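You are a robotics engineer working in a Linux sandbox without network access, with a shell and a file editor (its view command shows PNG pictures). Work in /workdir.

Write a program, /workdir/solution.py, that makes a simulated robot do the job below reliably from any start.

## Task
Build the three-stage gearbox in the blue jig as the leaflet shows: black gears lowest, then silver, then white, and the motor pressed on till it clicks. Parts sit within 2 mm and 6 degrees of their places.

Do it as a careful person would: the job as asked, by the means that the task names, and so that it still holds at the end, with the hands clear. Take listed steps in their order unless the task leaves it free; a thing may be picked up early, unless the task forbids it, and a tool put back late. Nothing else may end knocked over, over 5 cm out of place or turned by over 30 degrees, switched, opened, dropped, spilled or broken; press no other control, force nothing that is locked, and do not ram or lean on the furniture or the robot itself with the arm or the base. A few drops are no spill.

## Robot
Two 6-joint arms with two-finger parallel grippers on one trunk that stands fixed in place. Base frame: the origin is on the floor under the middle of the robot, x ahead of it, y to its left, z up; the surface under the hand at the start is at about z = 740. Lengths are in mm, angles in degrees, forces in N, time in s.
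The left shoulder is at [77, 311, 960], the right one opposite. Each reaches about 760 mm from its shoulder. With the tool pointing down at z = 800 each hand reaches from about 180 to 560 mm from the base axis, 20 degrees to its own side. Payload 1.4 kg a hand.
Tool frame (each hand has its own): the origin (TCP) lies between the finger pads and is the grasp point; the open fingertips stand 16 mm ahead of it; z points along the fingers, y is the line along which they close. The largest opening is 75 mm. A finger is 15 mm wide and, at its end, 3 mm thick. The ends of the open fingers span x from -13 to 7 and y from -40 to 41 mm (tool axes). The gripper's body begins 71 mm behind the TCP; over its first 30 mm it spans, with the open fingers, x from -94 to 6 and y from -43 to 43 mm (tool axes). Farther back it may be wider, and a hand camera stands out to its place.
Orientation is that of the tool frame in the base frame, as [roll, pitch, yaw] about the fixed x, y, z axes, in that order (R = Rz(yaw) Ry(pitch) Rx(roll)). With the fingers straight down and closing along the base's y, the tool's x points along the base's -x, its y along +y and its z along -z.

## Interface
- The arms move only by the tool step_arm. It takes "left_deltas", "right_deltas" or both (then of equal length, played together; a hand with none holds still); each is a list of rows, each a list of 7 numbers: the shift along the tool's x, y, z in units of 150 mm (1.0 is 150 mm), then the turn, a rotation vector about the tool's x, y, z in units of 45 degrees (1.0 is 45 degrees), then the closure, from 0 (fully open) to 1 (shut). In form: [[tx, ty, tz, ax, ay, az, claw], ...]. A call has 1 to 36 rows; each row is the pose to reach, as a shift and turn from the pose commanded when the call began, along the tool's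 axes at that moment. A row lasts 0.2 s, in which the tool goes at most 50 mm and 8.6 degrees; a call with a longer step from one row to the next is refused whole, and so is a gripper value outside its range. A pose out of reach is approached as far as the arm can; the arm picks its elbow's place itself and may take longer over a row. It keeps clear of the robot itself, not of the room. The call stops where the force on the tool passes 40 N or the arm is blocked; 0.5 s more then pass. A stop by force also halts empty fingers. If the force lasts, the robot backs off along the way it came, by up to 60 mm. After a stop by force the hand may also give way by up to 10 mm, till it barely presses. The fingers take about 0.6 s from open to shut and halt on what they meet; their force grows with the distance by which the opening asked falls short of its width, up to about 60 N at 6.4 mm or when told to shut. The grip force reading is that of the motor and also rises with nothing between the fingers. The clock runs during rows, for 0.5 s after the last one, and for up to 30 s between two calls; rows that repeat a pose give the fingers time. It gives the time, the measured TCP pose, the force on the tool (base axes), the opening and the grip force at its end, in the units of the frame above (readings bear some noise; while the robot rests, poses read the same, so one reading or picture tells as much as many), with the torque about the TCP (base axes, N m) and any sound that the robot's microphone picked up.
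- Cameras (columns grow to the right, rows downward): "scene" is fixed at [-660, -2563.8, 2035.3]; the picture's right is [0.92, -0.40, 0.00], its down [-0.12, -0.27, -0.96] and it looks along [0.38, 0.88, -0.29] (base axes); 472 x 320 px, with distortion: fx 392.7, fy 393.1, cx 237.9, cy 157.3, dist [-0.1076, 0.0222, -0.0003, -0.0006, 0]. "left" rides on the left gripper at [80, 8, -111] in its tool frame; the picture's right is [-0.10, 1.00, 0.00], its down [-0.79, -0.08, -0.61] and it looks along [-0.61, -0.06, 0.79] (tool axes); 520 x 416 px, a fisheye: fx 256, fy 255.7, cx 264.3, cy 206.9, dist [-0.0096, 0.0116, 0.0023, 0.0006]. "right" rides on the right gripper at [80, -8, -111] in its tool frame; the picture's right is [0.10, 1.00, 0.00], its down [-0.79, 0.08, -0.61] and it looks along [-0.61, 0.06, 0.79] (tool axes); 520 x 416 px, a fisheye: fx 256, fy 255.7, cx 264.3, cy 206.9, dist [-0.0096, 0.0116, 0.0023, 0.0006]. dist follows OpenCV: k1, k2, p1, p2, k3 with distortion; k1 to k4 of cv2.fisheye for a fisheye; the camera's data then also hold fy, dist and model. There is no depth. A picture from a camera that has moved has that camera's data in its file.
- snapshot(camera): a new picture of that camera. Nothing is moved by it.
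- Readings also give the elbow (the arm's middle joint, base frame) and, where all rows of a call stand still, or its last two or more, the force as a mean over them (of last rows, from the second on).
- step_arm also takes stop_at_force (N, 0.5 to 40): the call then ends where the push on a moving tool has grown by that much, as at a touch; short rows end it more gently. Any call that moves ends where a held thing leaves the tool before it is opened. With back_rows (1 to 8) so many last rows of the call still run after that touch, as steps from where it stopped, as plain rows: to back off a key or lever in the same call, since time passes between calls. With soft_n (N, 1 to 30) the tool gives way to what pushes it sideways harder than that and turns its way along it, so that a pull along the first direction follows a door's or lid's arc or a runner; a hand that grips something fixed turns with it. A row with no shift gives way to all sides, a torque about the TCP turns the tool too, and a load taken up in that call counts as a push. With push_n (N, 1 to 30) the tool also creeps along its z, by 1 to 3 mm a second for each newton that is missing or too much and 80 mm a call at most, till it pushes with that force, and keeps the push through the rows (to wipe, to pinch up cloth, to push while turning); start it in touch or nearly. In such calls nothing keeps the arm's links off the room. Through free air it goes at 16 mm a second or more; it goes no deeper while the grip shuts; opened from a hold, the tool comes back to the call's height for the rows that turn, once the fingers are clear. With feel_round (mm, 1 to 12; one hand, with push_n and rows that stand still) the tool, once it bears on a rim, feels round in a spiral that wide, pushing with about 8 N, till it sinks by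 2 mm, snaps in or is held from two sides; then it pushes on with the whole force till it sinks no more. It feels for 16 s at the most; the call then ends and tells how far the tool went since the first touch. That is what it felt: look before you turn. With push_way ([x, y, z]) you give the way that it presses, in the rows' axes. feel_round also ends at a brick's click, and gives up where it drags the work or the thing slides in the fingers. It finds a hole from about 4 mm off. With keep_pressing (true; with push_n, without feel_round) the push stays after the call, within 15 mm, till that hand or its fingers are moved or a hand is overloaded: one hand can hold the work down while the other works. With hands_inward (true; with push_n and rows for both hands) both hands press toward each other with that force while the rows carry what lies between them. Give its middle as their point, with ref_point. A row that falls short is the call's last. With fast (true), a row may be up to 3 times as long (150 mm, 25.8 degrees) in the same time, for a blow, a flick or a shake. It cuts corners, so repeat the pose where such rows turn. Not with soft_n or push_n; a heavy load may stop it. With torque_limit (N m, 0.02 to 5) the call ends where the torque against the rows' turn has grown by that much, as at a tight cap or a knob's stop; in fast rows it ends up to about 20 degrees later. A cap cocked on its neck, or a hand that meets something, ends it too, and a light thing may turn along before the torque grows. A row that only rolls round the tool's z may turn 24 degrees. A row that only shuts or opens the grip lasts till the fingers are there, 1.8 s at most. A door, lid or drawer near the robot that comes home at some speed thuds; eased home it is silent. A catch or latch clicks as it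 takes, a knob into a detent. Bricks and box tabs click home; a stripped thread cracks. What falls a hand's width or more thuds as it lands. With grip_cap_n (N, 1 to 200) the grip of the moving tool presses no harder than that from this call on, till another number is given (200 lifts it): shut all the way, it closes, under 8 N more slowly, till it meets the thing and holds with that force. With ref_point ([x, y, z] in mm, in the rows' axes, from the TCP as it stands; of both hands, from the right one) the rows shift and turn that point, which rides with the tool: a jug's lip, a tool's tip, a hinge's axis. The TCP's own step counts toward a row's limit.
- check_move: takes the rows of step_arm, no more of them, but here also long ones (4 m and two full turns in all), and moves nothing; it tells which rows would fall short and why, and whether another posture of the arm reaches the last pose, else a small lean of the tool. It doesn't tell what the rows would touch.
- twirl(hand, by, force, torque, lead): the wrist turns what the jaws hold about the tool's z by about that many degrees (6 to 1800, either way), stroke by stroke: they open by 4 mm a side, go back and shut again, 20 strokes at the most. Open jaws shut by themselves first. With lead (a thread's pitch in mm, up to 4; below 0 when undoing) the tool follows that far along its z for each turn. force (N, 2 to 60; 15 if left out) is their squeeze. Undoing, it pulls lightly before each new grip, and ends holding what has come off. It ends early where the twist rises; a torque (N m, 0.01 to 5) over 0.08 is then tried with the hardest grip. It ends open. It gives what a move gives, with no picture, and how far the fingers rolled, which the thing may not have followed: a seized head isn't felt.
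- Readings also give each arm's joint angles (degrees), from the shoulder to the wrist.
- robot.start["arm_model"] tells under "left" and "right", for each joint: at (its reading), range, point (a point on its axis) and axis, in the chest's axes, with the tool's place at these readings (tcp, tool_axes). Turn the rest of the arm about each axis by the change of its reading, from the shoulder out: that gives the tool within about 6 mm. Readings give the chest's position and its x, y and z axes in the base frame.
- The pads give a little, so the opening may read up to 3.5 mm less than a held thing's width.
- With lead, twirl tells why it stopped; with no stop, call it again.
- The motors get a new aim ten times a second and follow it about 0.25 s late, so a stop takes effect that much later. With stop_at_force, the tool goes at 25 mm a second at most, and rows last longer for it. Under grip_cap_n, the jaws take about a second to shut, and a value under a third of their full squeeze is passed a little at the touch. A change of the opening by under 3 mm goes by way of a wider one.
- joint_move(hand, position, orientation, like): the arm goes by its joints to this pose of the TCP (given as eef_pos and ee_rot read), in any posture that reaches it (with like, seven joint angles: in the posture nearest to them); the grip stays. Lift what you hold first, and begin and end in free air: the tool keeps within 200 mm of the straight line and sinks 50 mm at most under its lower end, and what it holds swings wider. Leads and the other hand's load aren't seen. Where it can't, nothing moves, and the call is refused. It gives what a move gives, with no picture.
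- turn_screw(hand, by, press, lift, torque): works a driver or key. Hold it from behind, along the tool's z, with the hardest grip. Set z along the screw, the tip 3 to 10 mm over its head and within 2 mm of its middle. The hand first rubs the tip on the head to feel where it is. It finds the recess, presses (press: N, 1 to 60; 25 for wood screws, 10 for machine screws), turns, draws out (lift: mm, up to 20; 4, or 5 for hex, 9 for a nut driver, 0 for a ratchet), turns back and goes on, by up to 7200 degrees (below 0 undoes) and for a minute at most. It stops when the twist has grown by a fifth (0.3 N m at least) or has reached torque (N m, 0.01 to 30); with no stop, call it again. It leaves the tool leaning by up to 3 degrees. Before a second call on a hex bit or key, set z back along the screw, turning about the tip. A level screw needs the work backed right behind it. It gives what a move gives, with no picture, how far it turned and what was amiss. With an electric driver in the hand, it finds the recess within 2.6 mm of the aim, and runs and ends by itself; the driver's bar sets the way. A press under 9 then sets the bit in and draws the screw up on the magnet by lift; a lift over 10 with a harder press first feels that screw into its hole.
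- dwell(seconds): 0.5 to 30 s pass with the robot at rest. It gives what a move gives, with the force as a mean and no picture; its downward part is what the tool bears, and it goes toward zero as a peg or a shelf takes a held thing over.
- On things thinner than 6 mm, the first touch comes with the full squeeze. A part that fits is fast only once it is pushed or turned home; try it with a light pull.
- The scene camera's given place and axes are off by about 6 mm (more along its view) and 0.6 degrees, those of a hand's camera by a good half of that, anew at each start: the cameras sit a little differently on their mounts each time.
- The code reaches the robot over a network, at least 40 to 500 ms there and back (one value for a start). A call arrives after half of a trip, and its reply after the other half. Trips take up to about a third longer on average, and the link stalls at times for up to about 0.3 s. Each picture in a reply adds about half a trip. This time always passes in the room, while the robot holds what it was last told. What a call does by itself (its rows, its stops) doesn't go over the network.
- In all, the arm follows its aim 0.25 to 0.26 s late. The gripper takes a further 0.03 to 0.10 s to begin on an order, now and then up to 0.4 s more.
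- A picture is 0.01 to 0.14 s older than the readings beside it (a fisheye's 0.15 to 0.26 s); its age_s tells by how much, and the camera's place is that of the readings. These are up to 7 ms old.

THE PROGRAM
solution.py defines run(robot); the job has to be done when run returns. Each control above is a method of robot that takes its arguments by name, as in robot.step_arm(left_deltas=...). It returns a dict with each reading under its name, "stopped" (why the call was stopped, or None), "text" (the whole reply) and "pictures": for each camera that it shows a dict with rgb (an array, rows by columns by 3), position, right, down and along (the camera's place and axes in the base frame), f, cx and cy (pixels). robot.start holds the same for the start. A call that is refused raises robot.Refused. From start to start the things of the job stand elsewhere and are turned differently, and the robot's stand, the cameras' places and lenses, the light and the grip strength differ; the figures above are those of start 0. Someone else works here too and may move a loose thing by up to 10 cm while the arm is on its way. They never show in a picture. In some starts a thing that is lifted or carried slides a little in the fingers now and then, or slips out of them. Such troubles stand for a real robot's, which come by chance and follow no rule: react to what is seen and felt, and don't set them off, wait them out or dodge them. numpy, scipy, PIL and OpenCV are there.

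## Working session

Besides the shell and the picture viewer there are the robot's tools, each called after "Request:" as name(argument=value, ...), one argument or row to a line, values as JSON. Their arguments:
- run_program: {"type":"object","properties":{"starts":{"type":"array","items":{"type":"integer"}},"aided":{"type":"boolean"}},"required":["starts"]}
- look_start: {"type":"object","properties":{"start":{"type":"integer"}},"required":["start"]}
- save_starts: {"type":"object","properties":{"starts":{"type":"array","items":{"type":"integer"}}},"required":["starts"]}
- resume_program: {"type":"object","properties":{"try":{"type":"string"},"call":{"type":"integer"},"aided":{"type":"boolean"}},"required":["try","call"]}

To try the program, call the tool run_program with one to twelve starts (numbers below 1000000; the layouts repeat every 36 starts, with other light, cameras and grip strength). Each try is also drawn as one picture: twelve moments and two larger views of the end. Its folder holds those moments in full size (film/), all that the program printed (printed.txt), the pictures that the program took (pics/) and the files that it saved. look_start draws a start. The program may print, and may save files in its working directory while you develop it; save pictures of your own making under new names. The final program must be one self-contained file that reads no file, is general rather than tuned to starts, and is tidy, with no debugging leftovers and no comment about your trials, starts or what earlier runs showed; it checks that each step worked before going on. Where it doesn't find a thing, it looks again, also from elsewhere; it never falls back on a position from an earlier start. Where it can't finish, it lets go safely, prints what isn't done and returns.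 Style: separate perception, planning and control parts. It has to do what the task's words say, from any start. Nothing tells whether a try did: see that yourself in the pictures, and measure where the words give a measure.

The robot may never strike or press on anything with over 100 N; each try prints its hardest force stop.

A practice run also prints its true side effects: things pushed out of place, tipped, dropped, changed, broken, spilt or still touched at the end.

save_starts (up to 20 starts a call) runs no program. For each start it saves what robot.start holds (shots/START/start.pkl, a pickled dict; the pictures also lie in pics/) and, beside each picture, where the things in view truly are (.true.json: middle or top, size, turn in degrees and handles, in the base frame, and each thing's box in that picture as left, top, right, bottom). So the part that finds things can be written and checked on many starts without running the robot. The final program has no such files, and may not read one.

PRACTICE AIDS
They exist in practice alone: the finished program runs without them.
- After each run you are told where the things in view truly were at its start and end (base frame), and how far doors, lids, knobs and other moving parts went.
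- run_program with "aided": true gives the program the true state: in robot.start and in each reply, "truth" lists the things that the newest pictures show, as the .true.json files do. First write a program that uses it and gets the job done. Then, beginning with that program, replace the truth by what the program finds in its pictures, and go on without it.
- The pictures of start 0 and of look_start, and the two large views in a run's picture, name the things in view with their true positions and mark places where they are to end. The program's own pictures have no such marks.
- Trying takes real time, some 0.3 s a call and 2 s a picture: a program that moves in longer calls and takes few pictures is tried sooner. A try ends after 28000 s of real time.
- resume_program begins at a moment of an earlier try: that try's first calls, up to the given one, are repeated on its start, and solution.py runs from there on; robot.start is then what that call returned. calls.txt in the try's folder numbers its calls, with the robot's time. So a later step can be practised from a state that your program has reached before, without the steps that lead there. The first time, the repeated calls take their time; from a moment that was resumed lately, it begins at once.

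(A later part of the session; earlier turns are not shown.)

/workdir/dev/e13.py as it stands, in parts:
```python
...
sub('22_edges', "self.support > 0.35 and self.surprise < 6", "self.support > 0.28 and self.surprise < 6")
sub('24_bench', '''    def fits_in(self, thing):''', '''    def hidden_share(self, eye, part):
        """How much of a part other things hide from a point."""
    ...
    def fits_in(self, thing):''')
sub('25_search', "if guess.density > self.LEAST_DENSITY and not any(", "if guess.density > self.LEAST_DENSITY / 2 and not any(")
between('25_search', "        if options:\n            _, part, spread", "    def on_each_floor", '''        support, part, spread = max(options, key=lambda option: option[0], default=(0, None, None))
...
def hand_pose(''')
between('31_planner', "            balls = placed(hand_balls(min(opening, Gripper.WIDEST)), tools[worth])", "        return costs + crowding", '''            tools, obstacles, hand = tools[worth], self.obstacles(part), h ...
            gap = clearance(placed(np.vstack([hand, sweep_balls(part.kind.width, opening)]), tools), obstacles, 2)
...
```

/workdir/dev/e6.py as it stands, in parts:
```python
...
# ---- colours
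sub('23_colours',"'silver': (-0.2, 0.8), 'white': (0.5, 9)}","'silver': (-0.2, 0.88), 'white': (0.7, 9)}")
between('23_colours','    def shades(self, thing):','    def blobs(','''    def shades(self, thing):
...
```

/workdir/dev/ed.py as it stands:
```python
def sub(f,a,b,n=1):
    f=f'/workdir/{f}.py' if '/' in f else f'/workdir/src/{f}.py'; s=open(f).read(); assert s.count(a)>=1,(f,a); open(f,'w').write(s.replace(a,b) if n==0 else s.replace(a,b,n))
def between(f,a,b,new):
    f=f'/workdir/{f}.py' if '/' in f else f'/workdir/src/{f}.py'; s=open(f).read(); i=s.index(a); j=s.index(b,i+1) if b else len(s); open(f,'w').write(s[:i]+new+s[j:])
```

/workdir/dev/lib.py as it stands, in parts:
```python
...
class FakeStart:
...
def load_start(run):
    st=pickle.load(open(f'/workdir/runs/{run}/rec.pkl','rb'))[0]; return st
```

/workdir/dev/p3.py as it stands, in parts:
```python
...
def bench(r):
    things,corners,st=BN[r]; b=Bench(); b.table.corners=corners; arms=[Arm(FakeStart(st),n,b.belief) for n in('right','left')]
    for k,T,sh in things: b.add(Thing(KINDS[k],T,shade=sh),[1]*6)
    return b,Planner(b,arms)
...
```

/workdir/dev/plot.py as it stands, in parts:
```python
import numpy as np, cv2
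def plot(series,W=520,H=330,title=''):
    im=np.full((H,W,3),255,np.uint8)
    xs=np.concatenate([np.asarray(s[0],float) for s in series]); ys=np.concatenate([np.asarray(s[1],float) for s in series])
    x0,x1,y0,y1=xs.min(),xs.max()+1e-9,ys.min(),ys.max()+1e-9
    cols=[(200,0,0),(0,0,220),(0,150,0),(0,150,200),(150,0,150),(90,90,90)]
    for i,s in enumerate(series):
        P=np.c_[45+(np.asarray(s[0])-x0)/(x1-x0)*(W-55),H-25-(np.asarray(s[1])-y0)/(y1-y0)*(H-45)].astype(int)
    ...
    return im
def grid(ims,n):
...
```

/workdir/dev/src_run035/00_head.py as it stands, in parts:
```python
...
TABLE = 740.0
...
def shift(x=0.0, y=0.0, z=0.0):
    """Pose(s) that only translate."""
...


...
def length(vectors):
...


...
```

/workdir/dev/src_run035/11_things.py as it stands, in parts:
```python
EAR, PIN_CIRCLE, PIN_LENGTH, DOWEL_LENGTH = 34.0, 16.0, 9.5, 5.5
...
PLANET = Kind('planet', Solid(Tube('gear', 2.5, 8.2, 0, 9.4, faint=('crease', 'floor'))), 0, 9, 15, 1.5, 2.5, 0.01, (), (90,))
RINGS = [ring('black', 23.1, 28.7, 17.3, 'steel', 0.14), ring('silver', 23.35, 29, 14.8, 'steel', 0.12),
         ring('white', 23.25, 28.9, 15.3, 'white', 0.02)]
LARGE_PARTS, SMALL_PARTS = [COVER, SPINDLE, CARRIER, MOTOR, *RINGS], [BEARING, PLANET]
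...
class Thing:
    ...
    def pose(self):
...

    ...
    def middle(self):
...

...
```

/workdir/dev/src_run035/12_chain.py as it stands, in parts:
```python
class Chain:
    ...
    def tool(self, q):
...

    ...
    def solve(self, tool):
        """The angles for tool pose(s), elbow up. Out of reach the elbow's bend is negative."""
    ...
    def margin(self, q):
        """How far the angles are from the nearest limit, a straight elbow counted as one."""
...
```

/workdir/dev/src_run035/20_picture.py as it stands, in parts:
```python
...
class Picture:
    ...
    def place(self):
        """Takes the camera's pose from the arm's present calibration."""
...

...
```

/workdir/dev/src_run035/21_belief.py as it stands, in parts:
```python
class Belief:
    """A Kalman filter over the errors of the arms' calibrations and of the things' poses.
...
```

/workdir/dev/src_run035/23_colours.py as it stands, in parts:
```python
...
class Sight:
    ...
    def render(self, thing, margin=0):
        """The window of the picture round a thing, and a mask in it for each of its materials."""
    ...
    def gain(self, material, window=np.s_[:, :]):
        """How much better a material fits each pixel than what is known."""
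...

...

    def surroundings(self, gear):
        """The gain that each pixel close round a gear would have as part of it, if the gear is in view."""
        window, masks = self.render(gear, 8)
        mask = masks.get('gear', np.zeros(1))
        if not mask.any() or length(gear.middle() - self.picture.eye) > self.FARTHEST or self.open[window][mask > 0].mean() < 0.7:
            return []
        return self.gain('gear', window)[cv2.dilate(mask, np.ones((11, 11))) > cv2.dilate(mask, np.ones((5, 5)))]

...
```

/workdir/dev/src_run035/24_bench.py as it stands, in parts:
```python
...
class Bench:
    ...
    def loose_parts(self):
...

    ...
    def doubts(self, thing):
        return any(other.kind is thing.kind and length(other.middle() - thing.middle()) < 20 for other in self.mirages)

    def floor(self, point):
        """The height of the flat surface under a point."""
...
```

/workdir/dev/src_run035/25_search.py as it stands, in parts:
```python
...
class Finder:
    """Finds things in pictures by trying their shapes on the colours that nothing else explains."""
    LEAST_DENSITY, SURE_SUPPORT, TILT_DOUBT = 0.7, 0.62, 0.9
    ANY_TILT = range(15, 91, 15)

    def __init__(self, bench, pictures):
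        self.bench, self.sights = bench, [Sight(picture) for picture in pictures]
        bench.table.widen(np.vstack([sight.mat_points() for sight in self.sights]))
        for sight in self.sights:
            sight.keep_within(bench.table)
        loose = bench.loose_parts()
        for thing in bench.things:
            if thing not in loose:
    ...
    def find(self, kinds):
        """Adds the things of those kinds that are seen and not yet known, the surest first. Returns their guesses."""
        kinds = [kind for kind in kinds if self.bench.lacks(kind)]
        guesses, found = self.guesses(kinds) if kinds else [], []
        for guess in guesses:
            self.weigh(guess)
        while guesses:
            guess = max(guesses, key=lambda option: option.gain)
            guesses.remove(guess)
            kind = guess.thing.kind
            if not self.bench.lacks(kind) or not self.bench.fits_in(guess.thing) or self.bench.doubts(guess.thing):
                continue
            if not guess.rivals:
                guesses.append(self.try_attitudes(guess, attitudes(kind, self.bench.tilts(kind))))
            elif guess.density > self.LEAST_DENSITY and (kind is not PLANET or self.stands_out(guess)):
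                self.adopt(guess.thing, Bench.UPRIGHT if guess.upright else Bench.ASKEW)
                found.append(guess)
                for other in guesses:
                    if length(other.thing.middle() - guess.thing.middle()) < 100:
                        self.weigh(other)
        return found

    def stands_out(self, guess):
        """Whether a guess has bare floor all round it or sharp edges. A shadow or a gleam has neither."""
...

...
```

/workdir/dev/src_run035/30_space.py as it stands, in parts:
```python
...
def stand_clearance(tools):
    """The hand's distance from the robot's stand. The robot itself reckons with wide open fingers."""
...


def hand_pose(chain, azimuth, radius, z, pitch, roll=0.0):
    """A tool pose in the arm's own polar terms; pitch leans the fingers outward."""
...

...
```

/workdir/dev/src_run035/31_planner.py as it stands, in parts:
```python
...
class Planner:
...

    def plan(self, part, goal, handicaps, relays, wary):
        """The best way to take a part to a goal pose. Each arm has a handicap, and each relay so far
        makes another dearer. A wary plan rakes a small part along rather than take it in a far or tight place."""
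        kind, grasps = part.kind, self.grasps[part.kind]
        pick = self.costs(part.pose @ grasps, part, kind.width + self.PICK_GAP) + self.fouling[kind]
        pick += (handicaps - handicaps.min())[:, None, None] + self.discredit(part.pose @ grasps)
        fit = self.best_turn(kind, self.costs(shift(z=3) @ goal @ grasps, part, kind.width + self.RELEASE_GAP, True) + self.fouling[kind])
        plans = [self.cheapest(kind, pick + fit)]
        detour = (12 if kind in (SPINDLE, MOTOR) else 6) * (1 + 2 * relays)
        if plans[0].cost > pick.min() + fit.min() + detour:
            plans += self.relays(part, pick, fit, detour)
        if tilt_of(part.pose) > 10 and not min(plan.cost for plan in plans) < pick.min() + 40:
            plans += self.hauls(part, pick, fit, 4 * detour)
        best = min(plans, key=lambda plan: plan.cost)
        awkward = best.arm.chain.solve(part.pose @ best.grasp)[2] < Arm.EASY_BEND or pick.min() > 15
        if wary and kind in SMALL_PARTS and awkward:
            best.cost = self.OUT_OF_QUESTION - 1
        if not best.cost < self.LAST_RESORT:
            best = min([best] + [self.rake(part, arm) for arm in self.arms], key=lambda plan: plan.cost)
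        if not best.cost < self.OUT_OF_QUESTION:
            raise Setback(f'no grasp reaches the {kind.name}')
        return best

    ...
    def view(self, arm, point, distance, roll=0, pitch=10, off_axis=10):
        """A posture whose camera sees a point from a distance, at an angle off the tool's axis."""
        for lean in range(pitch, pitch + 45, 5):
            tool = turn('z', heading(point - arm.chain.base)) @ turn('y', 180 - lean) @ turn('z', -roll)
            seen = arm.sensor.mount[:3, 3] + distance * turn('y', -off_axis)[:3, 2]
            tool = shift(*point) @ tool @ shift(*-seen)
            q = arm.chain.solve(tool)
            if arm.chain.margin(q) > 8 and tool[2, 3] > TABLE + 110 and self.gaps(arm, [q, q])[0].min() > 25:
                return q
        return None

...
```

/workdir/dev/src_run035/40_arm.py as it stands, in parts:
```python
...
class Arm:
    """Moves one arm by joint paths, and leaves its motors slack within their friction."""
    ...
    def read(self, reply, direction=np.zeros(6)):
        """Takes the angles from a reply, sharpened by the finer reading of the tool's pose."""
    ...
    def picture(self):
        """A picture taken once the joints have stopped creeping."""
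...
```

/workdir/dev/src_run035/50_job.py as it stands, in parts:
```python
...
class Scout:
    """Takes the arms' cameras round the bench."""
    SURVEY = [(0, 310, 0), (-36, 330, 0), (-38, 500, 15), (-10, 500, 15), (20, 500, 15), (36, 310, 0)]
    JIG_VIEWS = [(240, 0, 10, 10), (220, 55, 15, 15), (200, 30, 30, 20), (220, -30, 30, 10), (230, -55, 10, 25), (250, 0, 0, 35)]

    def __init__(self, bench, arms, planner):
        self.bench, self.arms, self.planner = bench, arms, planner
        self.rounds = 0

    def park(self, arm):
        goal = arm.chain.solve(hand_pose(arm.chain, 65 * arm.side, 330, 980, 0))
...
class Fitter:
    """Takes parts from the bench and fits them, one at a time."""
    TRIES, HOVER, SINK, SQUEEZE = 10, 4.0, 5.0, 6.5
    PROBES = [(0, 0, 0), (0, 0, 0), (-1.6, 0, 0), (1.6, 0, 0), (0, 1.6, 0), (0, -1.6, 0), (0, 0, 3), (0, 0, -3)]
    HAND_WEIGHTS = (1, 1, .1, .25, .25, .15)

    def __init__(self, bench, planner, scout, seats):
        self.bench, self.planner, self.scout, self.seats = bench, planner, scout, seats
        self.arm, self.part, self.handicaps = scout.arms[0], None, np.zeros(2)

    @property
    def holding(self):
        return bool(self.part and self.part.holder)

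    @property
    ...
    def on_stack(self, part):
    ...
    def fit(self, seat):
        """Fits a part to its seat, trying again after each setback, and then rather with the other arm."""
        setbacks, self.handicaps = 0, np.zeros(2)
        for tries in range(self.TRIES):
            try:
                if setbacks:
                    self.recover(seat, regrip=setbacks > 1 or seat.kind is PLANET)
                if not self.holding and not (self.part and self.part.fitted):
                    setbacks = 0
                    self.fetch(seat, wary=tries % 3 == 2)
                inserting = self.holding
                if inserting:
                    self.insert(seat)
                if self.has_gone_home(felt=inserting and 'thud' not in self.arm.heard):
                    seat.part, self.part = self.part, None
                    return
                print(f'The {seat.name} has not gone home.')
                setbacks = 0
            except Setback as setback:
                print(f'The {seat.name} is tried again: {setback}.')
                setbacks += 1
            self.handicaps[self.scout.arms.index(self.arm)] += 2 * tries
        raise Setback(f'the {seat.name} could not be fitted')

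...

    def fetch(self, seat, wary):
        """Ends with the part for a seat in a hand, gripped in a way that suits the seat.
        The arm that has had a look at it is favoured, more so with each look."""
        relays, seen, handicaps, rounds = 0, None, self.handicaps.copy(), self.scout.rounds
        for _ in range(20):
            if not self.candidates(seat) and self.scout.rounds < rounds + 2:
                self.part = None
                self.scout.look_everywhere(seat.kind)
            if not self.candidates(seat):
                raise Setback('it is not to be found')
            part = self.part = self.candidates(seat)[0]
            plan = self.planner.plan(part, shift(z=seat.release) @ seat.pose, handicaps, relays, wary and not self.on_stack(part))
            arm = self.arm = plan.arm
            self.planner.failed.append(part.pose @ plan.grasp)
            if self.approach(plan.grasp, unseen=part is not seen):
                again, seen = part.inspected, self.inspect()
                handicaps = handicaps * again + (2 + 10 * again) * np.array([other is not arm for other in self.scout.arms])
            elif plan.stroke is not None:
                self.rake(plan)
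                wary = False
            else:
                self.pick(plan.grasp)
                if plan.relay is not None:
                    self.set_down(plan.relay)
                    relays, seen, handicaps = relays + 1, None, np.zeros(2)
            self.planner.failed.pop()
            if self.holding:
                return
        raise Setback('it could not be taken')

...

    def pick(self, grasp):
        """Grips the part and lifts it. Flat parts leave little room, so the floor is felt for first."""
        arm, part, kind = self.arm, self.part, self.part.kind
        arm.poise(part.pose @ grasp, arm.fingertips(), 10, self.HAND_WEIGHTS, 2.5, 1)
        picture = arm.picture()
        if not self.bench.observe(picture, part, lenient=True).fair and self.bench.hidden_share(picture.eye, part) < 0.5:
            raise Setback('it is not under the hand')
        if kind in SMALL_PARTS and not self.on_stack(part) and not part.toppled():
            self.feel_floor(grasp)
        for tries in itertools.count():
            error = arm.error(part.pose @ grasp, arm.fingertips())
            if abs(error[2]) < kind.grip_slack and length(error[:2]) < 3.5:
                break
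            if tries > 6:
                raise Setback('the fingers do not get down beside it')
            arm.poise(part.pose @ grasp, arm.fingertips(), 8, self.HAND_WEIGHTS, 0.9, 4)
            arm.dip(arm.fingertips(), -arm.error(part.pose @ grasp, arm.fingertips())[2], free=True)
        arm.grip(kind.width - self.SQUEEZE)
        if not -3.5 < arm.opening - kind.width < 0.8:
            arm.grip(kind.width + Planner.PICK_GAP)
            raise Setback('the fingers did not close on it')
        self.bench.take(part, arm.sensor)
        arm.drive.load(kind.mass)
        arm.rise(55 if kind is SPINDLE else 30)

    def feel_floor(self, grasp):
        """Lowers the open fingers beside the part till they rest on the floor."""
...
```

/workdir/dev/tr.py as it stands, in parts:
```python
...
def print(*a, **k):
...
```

```bash
cd /workdir/dev; cat > e20.py <<'E'
from ed import *
# white ring must stand out
sub('23_colours','''    def surroundings(self, gear):
        """The gain that each pixel close round a gear would have as part of it, if the gear is in view."""
        window, masks = self.render(gear, 8)
        mask = masks.get('gear', np.zeros(1))
        if not mask.any() or length(gear.middle() - self.picture.eye) > self.FARTHEST or self.open[window][mask > 0].mean() < 0.7:
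            return []
        return self.gain('gear', window)[''','''    def surroundings(self, thing):
        """The gain that each pixel close round a thing of one material would have as part of it, if the thing is in view."""
        window, masks = self.render(thing, 8)
        material, mask = next(iter(masks.items()), (None, np.zeros(1)))
        if not mask.any() or length(thing.middle() - self.picture.eye) > self.FARTHEST or self.open[window][mask > 0].mean() < 0.6:
            return []
        return self.gain(material, window)[''')
sub('25_search',"(kind is not PLANET or self.stands_out(guess))","(kind not in self.ELUSIVE or self.stands_out(guess))")
sub('25_search',"    ANY_TILT = range(15, 91, 15)\n","    ANY_TILT, ELUSIVE = range(15, 91, 15), (PLANET, RINGS[2])\n")
# ears are no planets
sub('24_bench','''        return any(other.kind is thing.kind and length(other.middle() - thing.middle()) < 20 for other in self.mirages)''',
'''        """Whether a thing would lie where a mirage was, or is a gear where a housing part may have an ear."""
        eared = [part for part in self.loose_parts() if part.kind.period == 180 and thing.kind is PLANET and PLANET not in self.fallen]
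        return (any(other.kind is thing.kind and length(other.middle() - thing.middle()) < 20 for other in self.mirages)
                or any(length((part.middle() - thing.middle())[:2]) < EAR + 14 for part in eared))''')
sub('50_job',"if not -3.5 < arm.opening - kind.width < 0.8:","if not -2.4 < arm.opening - kind.width < 0.8:")
# relays are gripped low
sub('50_job',"                self.pick(plan.grasp)\n","                self.pick(plan.grasp, low=plan.relay is not None)\n")
sub('50_job','''    def pick(self, grasp):
        """Grips the part and lifts it. Flat parts leave little room, so the floor is felt for first."""''','''    def pick(self, grasp, low):
        """Grips the part and lifts it. Flat parts leave little room, so the floor is felt for
        first. A low grip stays down there."""''')
sub('50_job','''            self.feel_floor(grasp)
''','''            self.feel_floor(grasp)
            grasp = shift(z=low * (0.5 - kind.grip_height)) @ grasp
''')
sub('50_job',"TRIES, HOVER, SINK, SQUEEZE = 10,","TRIES, HOVER, SINK, SQUEEZE = 14,")
sub('31_planner',"if arm.chain.margin(q) > 8 and tool[2, 3] > TABLE + 110 and","if arm.chain.margin(q) > 8 and q[2] > Arm.EASY_BEND and tool[2, 3] > TABLE + 110 and")
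sub('50_job',"SURVEY = [(0, 310, 0), (-36, 330, 0), (-38, 500, 15), (-10, 500, 15), (20, 500, 15), (36, 310, 0)]","SURVEY = [(0, 300, -10), (-36, 330, -10), (-38, 500, 15), (-10, 500, 15), (20, 500, 15), (36, 310, -10)]")
E
python3 e20.py; python3 - <<'E'
from lib import *
st=load_start(25)
for name in('right','left'):
    a=Arm(FakeStart(st),name,Belief()); print(a.chain.low,a.chain.high)
    for roll in (0,25):
      for az,r,p in Scout.SURVEY[:2]+Scout.SURVEY[-1:]+[(0,310,0)]:
        T=hand_pose(a.chain,az*a.side,r,TABLE+190,p,roll); q=a.chain.solve(T); print(name,roll,az,r,p,q.round(),a.chain.margin(q).round(),stand_clearance(T[None]).round())
E
(python3 i11.py 035_start27 034_start167 035_start35 035_start33 033_start120 034_start159 035_start29 035_start26 | sort | cut -c1-260)
```

```text
033_start120 18 17 ['white ring gear [225.0, -347.0, 750.0] t0: d999'] []
034_start159 18 18 [] [array([372., -19.])]
034_start167 18 18 ['planet carrier [654.0, 161.0, 752.0] t0: d223', 'silver planet gear [480.0, -672.0, 745.0] t0: d63'] [array([ 266., -437.])]
035_start26 16 18 [] [array([ 464., -650.])]
035_start27 17 17 ['gear cover [217.0, 325.0, 759.0] t0: d999', 'ball bearing [229.0, -360.0, 744.0] t0: d35', 'silver planet gear [189.0, -388.0, 745.0] t0: d45'] [array([ 248., -195.])]
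035_start29 16 18 [] [array([ 709., -477.])]
035_start33 16 17 ['black planet gear [231.0, -352.0, 745.0] t0: d152'] [array([ 314., -173.])]
035_start35 16 17 ['silver planet gear [223.0, -377.0, 745.0] t0: d81'] [array([ 228., -144.])]Traceback (most recent call last):
  File "<stdin>", line 2, in <module>
  File "/workdir/dev/lib.py", line 70, in load_start
    st=pickle.load(open(f'/workdir/runs/{run}/rec.pkl','rb'))[0]; return st
                   ~~~~^^^^^^^^^^^^^^^^^^^^^^^^^^^^^^^^^^^^^
FileNotFoundError: [Errno 2] No such file or directory: '/workdir/runs/25/rec.pkl'
```

```bash
cd /workdir/dev; python3 - <<'E'
from lib import *
st=load_start('035_start25')
for name in('right','left'):
    a=Arm(FakeStart(st),name,Belief()); print(a.chain.low,a.chain.high)
    for roll in (0,25):
      for az,r,p in Scout.SURVEY[:2]+Scout.SURVEY[-1:]+[(0,310,0)]:
        T=hand_pose(a.chain,az*a.side,r,TABLE+190,p,roll); q=a.chain.solve(T); print(name,roll,az,r,p,q.round(),a.chain.margin(q).round(),stand_clearance(T[None]).round())
E
(python3 i11.py $(cd ../runs; ls -d 03[345]_start*) | sort > /tmp/new.txt; diff /tmp/base.txt /tmp/new.txt | grep '^>' | cut -c1-260)
```

```text
[-148.    -88.02  -11.73  -74.26  -88.   -117.99] [173.   117.98 161.27 101.74  88.   118.01]
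right 0 0 300 -10 [ 0. 26. 73. 91. -0.  0.] 10.0 [190.]
right 0 -36 330 -10 [36. 33. 62. 95. -0.  0.] 7.0 [138.]
right 0 36 310 -10 [-36.  28.  69.  92.  -0.   0.] 9.0 [137.]
right 0 0 310 0 [ 0. 19. 80. 81.  0.  0.] 21.0 [202.]
right 25 0 300 -10 [  3.  25.  74.  91.  -1. -22.] 11.0 [176.]
right 25 -36 330 -10 [ 39.  32.  63.  95.  -0. -22.] 7.0 [131.]
right 25 36 310 -10 [-33.  27.  71.  92.  -0. -22.] 10.0 [152.]
right 25 0 310 0 [  3.  18.  81.  81.   0. -22.] 21.0 [186.]
[-173.01  -88.01  -11.76  -74.24  -87.99 -118.01] [147.99 117.99 161.24 101.76  88.01 117.99]
left 0 0 300 -10 [-0. 26. 73. 91.  0. -0.] 11.0 [190.]
left 0 -36 330 -10 [-36.  33.  62.  95.   0.  -0.] 7.0 [138.]
left 0 36 310 -10 [36. 28. 69. 92.  0. -0.] 9.0 [137.]
left 0 0 310 0 [-0. 19. 80. 81. -0. -0.] 21.0 [202.]
left 25 0 300 -10 [  3.  25.  74.  91.  -1. -22.] 11.0 [176.]
left 25 -36 330 -10 [-33.  32.  63.  95.  -0. -22.] 7.0 [151.]
left 25 36 310 -10 [ 39.  27.  70.  92.  -0. -22.] 10.0 [125.]
left 25 0 310 0 [  3.  18.  81.  81.   0. -22.] 21.0 [186.]
> 034_start167 18 18 ['planet carrier [654.0, 161.0, 752.0] t0: d223', 'silver planet gear [480.0, -672.0, 745.0] t0: d63'] [array([ 266., -437.])]
> 035_start27 17 17 ['gear cover [217.0, 325.0, 759.0] t0: d999', 'ball bearing [229.0, -360.0, 744.0] t0: d35', 'silver planet gear [189.0, -388.0, 745.0] t0: d45'] [array([ 248., -195.])]
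> 035_start33 16 17 ['black planet gear [231.0, -352.0, 745.0] t0: d152'] [array([ 314., -173.])]
```

```bash
cd /workdir; python3 - <<'E'
import glob,re
for f in sorted(glob.glob('runs/03[1-5]_start*/trace.txt')):
    L=open(f).read().split('\n'); last=None
    for l in L:
        m=re.search(r'plan (planet|bearing) \S+ (\[.*?\]) yaw \S+ tilt (\S+) (\w+) pitch (\S+) cost (\S+) ?(RELAY|RAKE)?',l)
        if m: last=m
        elif 'plan ' in l: last=None
        if last and float(last.group(6))>12 and last.group(7)!='RAKE' and ('take ' in l or 'PRINT' in l):
            print(f[5:-10],last.group(1),last.group(2),last.group(3),'p',last.group(5),'c',last.group(6),last.group(7) or '','->',l.split(':')[-1][-45:].strip()); last=None
E
```

```text
031_start77 planet [ 769.5 -324.9  740. ] 0.0 p 51 c 33.3 RELAY -> the fingers did not close on it.
031_start77 planet [ 775.7 -327.9  740. ] 0.0 p 57 c 104.8  -> it could not be taken.
031_start77 planet [ 777.1 -326.5  740. ] 0.0 p 57 c 105.0  -> it could not be taken.
031_start77 planet [ 775.7 -327.9  740. ] 0.0 p 57 c 104.7  -> 897  PRINT [commands[-1] - lead], direction)
031_start83 planet [ 422.1 -111.1  821.7] 4.1 p 37 c 20.4  -> 749     take planet tips 4.3
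031_start90 planet [ 729. -417.  740.] 0.0 p 47 c 13.0 RELAY -> 283     take planet tips -0.1
033_start113 planet [ 771.9 -319.2  740. ] 0.0 p 53 c 57.2 RELAY -> it is not under the hand.
033_start113 planet [ 770.7 -321.6  740. ] 0.0 p 53 c 58.8 RELAY -> 427     take planet tips 0.1
033_start122 planet [ 684.  -593.1  740.1] 0.0 p 50 c 14.8 RELAY -> 344     take planet tips 0.3
033_start123 planet [403.8 -26.6 748.1] 91.8 p 31 c 64.7  -> the fingers do not get down beside it.
033_start123 planet [ 339.8 -105.9  748.1] 89.6 p 28 c 34.0  -> the fingers do not get down beside it.
033_start123 planet [396.9   0.9 748.3] 89.7 p 37 c 51.2 RELAY -> the fingers do not get down beside it.
033_start127 planet [403.3 192.8 746. ] 0.0 p 24 c 13.5  -> it could not be taken.
033_start127 planet [366.5 252.8 746. ] 0.0 p 24 c 20.0  -> it is not to be found.
033_start127 planet [419.7 -44.2 757.3] 90.3 p 6 c 100.0  -> 1069  PRINT [commands[-1] - lead], direction)
033_start128 planet [ 575.7 -218.1  740. ] 0.0 p 15 c 13.5  -> 380     take planet tips 0.0
034_start149 planet [ 771.5 -321.4  740. ] 0.0 p 53 c 56.4 RELAY -> 393     take planet tips 0.1
034_start149 planet [ 771.7 -320.9  740.1] 0.0 p 53 c 59.4 RELAY -> a move fell short.
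034_start149 planet [ 764.9 -316.9  740. ] 0.0 p 50 c 54.0 RELAY -> 486     take planet tips 7.2
034_start149 planet [560.8 -51.6 749.1] 0.0 p 22 c 26.5  -> the fingers did not close on it.
034_start149 planet [ 768.8 -389.7  740. ] 0.0 p 53 c 86.2 RELAY -> 799     take planet tips -0.9
034_start151 planet [612.  -58.2 740. ] 0.0 p 50 c 25.2 RELAY -> 556     take planet tips 0.2
034_start151 planet [661.3 -19.9 740.1] 0.0 p 50 c 16.8 RELAY -> 744     take planet tips -0.1
034_start158 planet [ 681.6 -592.5  740. ] 0.0 p 50 c 14.4 RELAY -> 328     take planet tips 0.1
034_start158 planet [ 389.2 -326.9  744. ] 0.0 p 8 c 20.5  -> the fingers do not get down to the floor.
034_start158 planet [ 389.3 -324.8  744. ] 0.0 p 8 c 25.3  -> the fingers do not get down to the floor.
034_start158 planet [ 389.2 -326.   744. ] 0.0 p 17 c 25.1  -> the fingers do not get down to the floor.
034_start158 planet [ 389.  -325.4  744. ] 0.0 p 10 c 23.0  -> the fingers do not get down to the floor.
034_start158 planet [ 389.2 -325.   744. ] 0.0 p 8 c 28.0  -> the fingers do not get down to the floor.
034_start158 planet [ 388.8 -325.7  744. ] 0.0 p 15 c 20.7  -> the fingers do not get down to the floor.
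034_start158 planet [ 390.5 -326.   744. ] 0.0 p 17 c 21.7  -> it is not under the hand.
034_start158 planet [ 389.4 -325.4  744. ] 0.0 p 22 c 34.1  -> the fingers do not get down to the floor.
034_start158 planet [ 390.4 -325.9  744. ] 0.0 p 17 c 27.1  -> 721     take planet tips 0.5
034_start163 planet [424.4 217.4 746. ] 0.0 p 15 c 100.0  -> it could not be taken.
034_start163 planet [417.5 -42.4 757.3] 90.0 p 6 c 100.0  -> it could not be taken.
034_start164 planet [ 575.5 -215.2  740. ] 0.0 p 15 c 44.4  -> 323     take planet tips 0.2
035_start25 bearing [ 761.7 -247.4  739.8] 0.0 p 50 c 13.3 RELAY -> the fingers did not close on it.
035_start25 bearing [ 765.2 -246.4  739.9] 0.0 p 50 c 21.1 RELAY -> the fingers did not close on it.
035_start25 bearing [ 762.8 -245.9  740. ] 0.0 p 50 c 22.3 RELAY -> the fingers did not close on it.
035_start25 bearing [ 765.2 -244.3  739.9] 0.0 p 53 c 30.4 RELAY -> the fingers did not close on it.
035_start25 bearing [ 790.9 -241.   740. ] 0.0 p 60 c 108.0  -> ; the commanded pose is now the measured one.
035_start25 bearing [ 778.  -239.6  740. ] 0.0 p 53 c 44.5 RELAY -> the fingers did not close on it.
035_start25 bearing [ 788.  -235.4  740. ] 0.0 p 57 c 107.7  -> ; the commanded pose is now the measured one.
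035_start25 bearing [ 771.9 -232.4  740. ] 0.0 p 53 c 41.6 RELAY -> 524     take bearing tips 3.8
035_start27 planet [470.9 -46.3 744. ] 0.0 p 15 c 52.6  -> the fingers do not get down to the floor.
035_start27 planet [473.5 -47.8 744. ] 0.0 p 29 c 52.0  -> the fingers do not get down to the floor.
035_start27 planet [470.3 -49.9 744. ] 0.0 p 53 c 28.3 RELAY -> the fingers do not get down to the floor.
035_start27 planet [476.2 -48.3 744. ] 0.0 p 22 c 55.9  -> the fingers do not get down to the floor.
035_start27 planet [475.9 -51.5 744. ] 0.0 p 8 c 55.4  -> the fingers do not get down to the floor.
035_start29 planet [581.3   4.3 740. ] 0.0 p 36 c 32.8  -> 324     take planet tips 0.5
035_start31 planet [ 594.8 -271.3  744. ] 0.0 p 22 c 64.2  -> the fingers do not get down to the floor.
035_start31 planet [ 593.9 -270.3  744. ] 0.0 p 42 c 58.0 RELAY -> the fingers do not get down beside it.
035_start31 planet [574.3 -99.4 744. ] 0.0 p 42 c 15.5 RELAY -> 627     take planet tips 0.3
035_start34 planet [ 774.5 -385.9  740. ] 0.0 p 53 c 58.4 RELAY -> 294     take planet tips 0.7
035_start34 planet [ 568.  -324.8  744. ] 0.0 p 53 c 29.0 RELAY -> 607     take planet tips 0.2
035_start35 planet [ 540.3 -199.   740. ] 0.0 p 8 c 18.5  -> 1064     take planet tips 0.0
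035_start35 planet [ 542.  -198.7  740. ] 0.0 p 8 c 48.5  -> 1255     take planet tips 0.0
```

```bash
cd /workdir/dev; grep -n "planet" ../runs/035_start31/trace.txt | grep -A8 RAKE | grep -E "plan|take" | cut -c1-140 | head; cat > e21.py <<'E'
from ed import *
sub('31_planner','''    def plan(self, part, goal, handicaps, relays, wary):
        """The best way to take a part to a goal pose. Each arm has a handicap, and each relay so far
        makes another dearer. A wary plan rakes a small part along rather than take it in a far or tight place."""''',
'''    def plan(self, part, goal, handicaps, relays, shunned):
        """The best way to take a part to a goal pose. Each arm has a handicap, and each relay so far makes
        another dearer. A small part in a shunned kind of place is raked along rather than taken there."""''')
sub('31_planner','''        awkward = best.arm.chain.solve(part.pose @ best.grasp)[2] < Arm.EASY_BEND or pick.min() > 15
        if wary and kind in SMALL_PARTS and awkward:
''','''        places = {'far': best.arm.chain.solve(part.pose @ best.grasp)[2] < Arm.EASY_BEND, 'tight': pick.min() > 15,
                  'walled': pick.min() > 15 and self.bench.floor(part.middle()) > TABLE}
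        if kind in SMALL_PARTS and any(places[place] for place in shunned):
''')
sub('50_job',"self.fetch(seat, wary=tries % 3 == 2)","self.fetch(seat, self.SHUNNED[tries % 3])")
sub('50_job',"    HAND_WEIGHTS = (1, 1, .1, .25, .25, .15)\n","    HAND_WEIGHTS = (1, 1, .1, .25, .25, .15)\n    SHUNNED = [('walled',), (), ('far', 'tight')]\n")
sub('50_job',"def fetch(self, seat, wary):","def fetch(self, seat, shunned):")
sub('50_job',"relays, wary and not self.on_stack(part))","relays, () if self.on_stack(part) else shunned)")
sub('50_job',"                wary = False\n","                shunned = ()\n")
E
python3 e21.py; grep -n "CAP\|wary\|'plan'\|'pick'\|'fetch'" tr.py; cat build.py; python3 lint.py | grep -v unused
```

```text
206: 316   plan planet -0.97 [ 595.3 -271.9  744. ] yaw 0.0 tilt 0.0 right pitch 21 cost 100.0  RAKE
207: 319      see inspect planet 0.92/0  [ 593.9 -271.1  744. ] yaw -0.0 tilt 0.0 
208: 319   plan planet -1.01 [ 593.9 -271.1  744. ] yaw -0.0 tilt 0.0 right pitch 21 cost 100.0  RAKE
209: 322      see inspect planet 0.79/0  [ 594.4 -270.7  744. ] yaw -0.0 tilt 0.0 
210: 322   plan planet -0.99 [ 594.4 -270.7  744. ] yaw -0.0 tilt 0.0 right pitch 21 cost 100.0  RAKE
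215: 331   plan planet -0.95 [ 572.4 -250.2  744. ] yaw 0.0 tilt 0.0 right pitch 15 cost 0.9  
216: 335      see inspect planet 0.76/1  [ 570.9 -249.8  744. ] yaw -0.0 tilt 0.0 
217: 335   plan planet -0.99 [ 570.9 -249.8  744. ] yaw -0.0 tilt 0.0 right pitch 15 cost 0.9  
218: 338      see inspect planet 0.73/1  [ 571.  -251.1  744. ] yaw -0.0 tilt 0.0 
219: 338   plan planet -1.00 [ 571.  -251.1  744. ] yaw -0.0 tilt 0.0 right pitch 15 cost 0.9  
3:CAP = 2100
22:    if r.get('clock', 0) > CAP: raise TimeoutError('clock cap')
68:@hook(Planner, 'plan')
"""build.py [extra dev files]: src/*.py (+ extras, + recorder) -> solution.py ; 'final' = no extras"""
import sys,glob
def source(): return ''.join(open(f).read() for f in sorted(glob.glob('/workdir/src/*.py')))
if __name__=='__main__':
    s=source()
    if sys.argv[1:]!=['final']:
        for f in sys.argv[1:]+['rec']: s+='\n\n'+open(f'/workdir/dev/{f}.py').read()
    open('/workdir/solution.py','w').write(s); compile(s,'solution.py','exec'); print(s.count('\n'),'lines')
once: ['run']
attrs: {'Refused', 'stop'}
long: []
```

```bash
cd /workdir; sed -i 's/^CAP = 2100/CAP = 2400/' dev/tr.py; python3 dev/build.py tr
```

```text
2675 lines
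```

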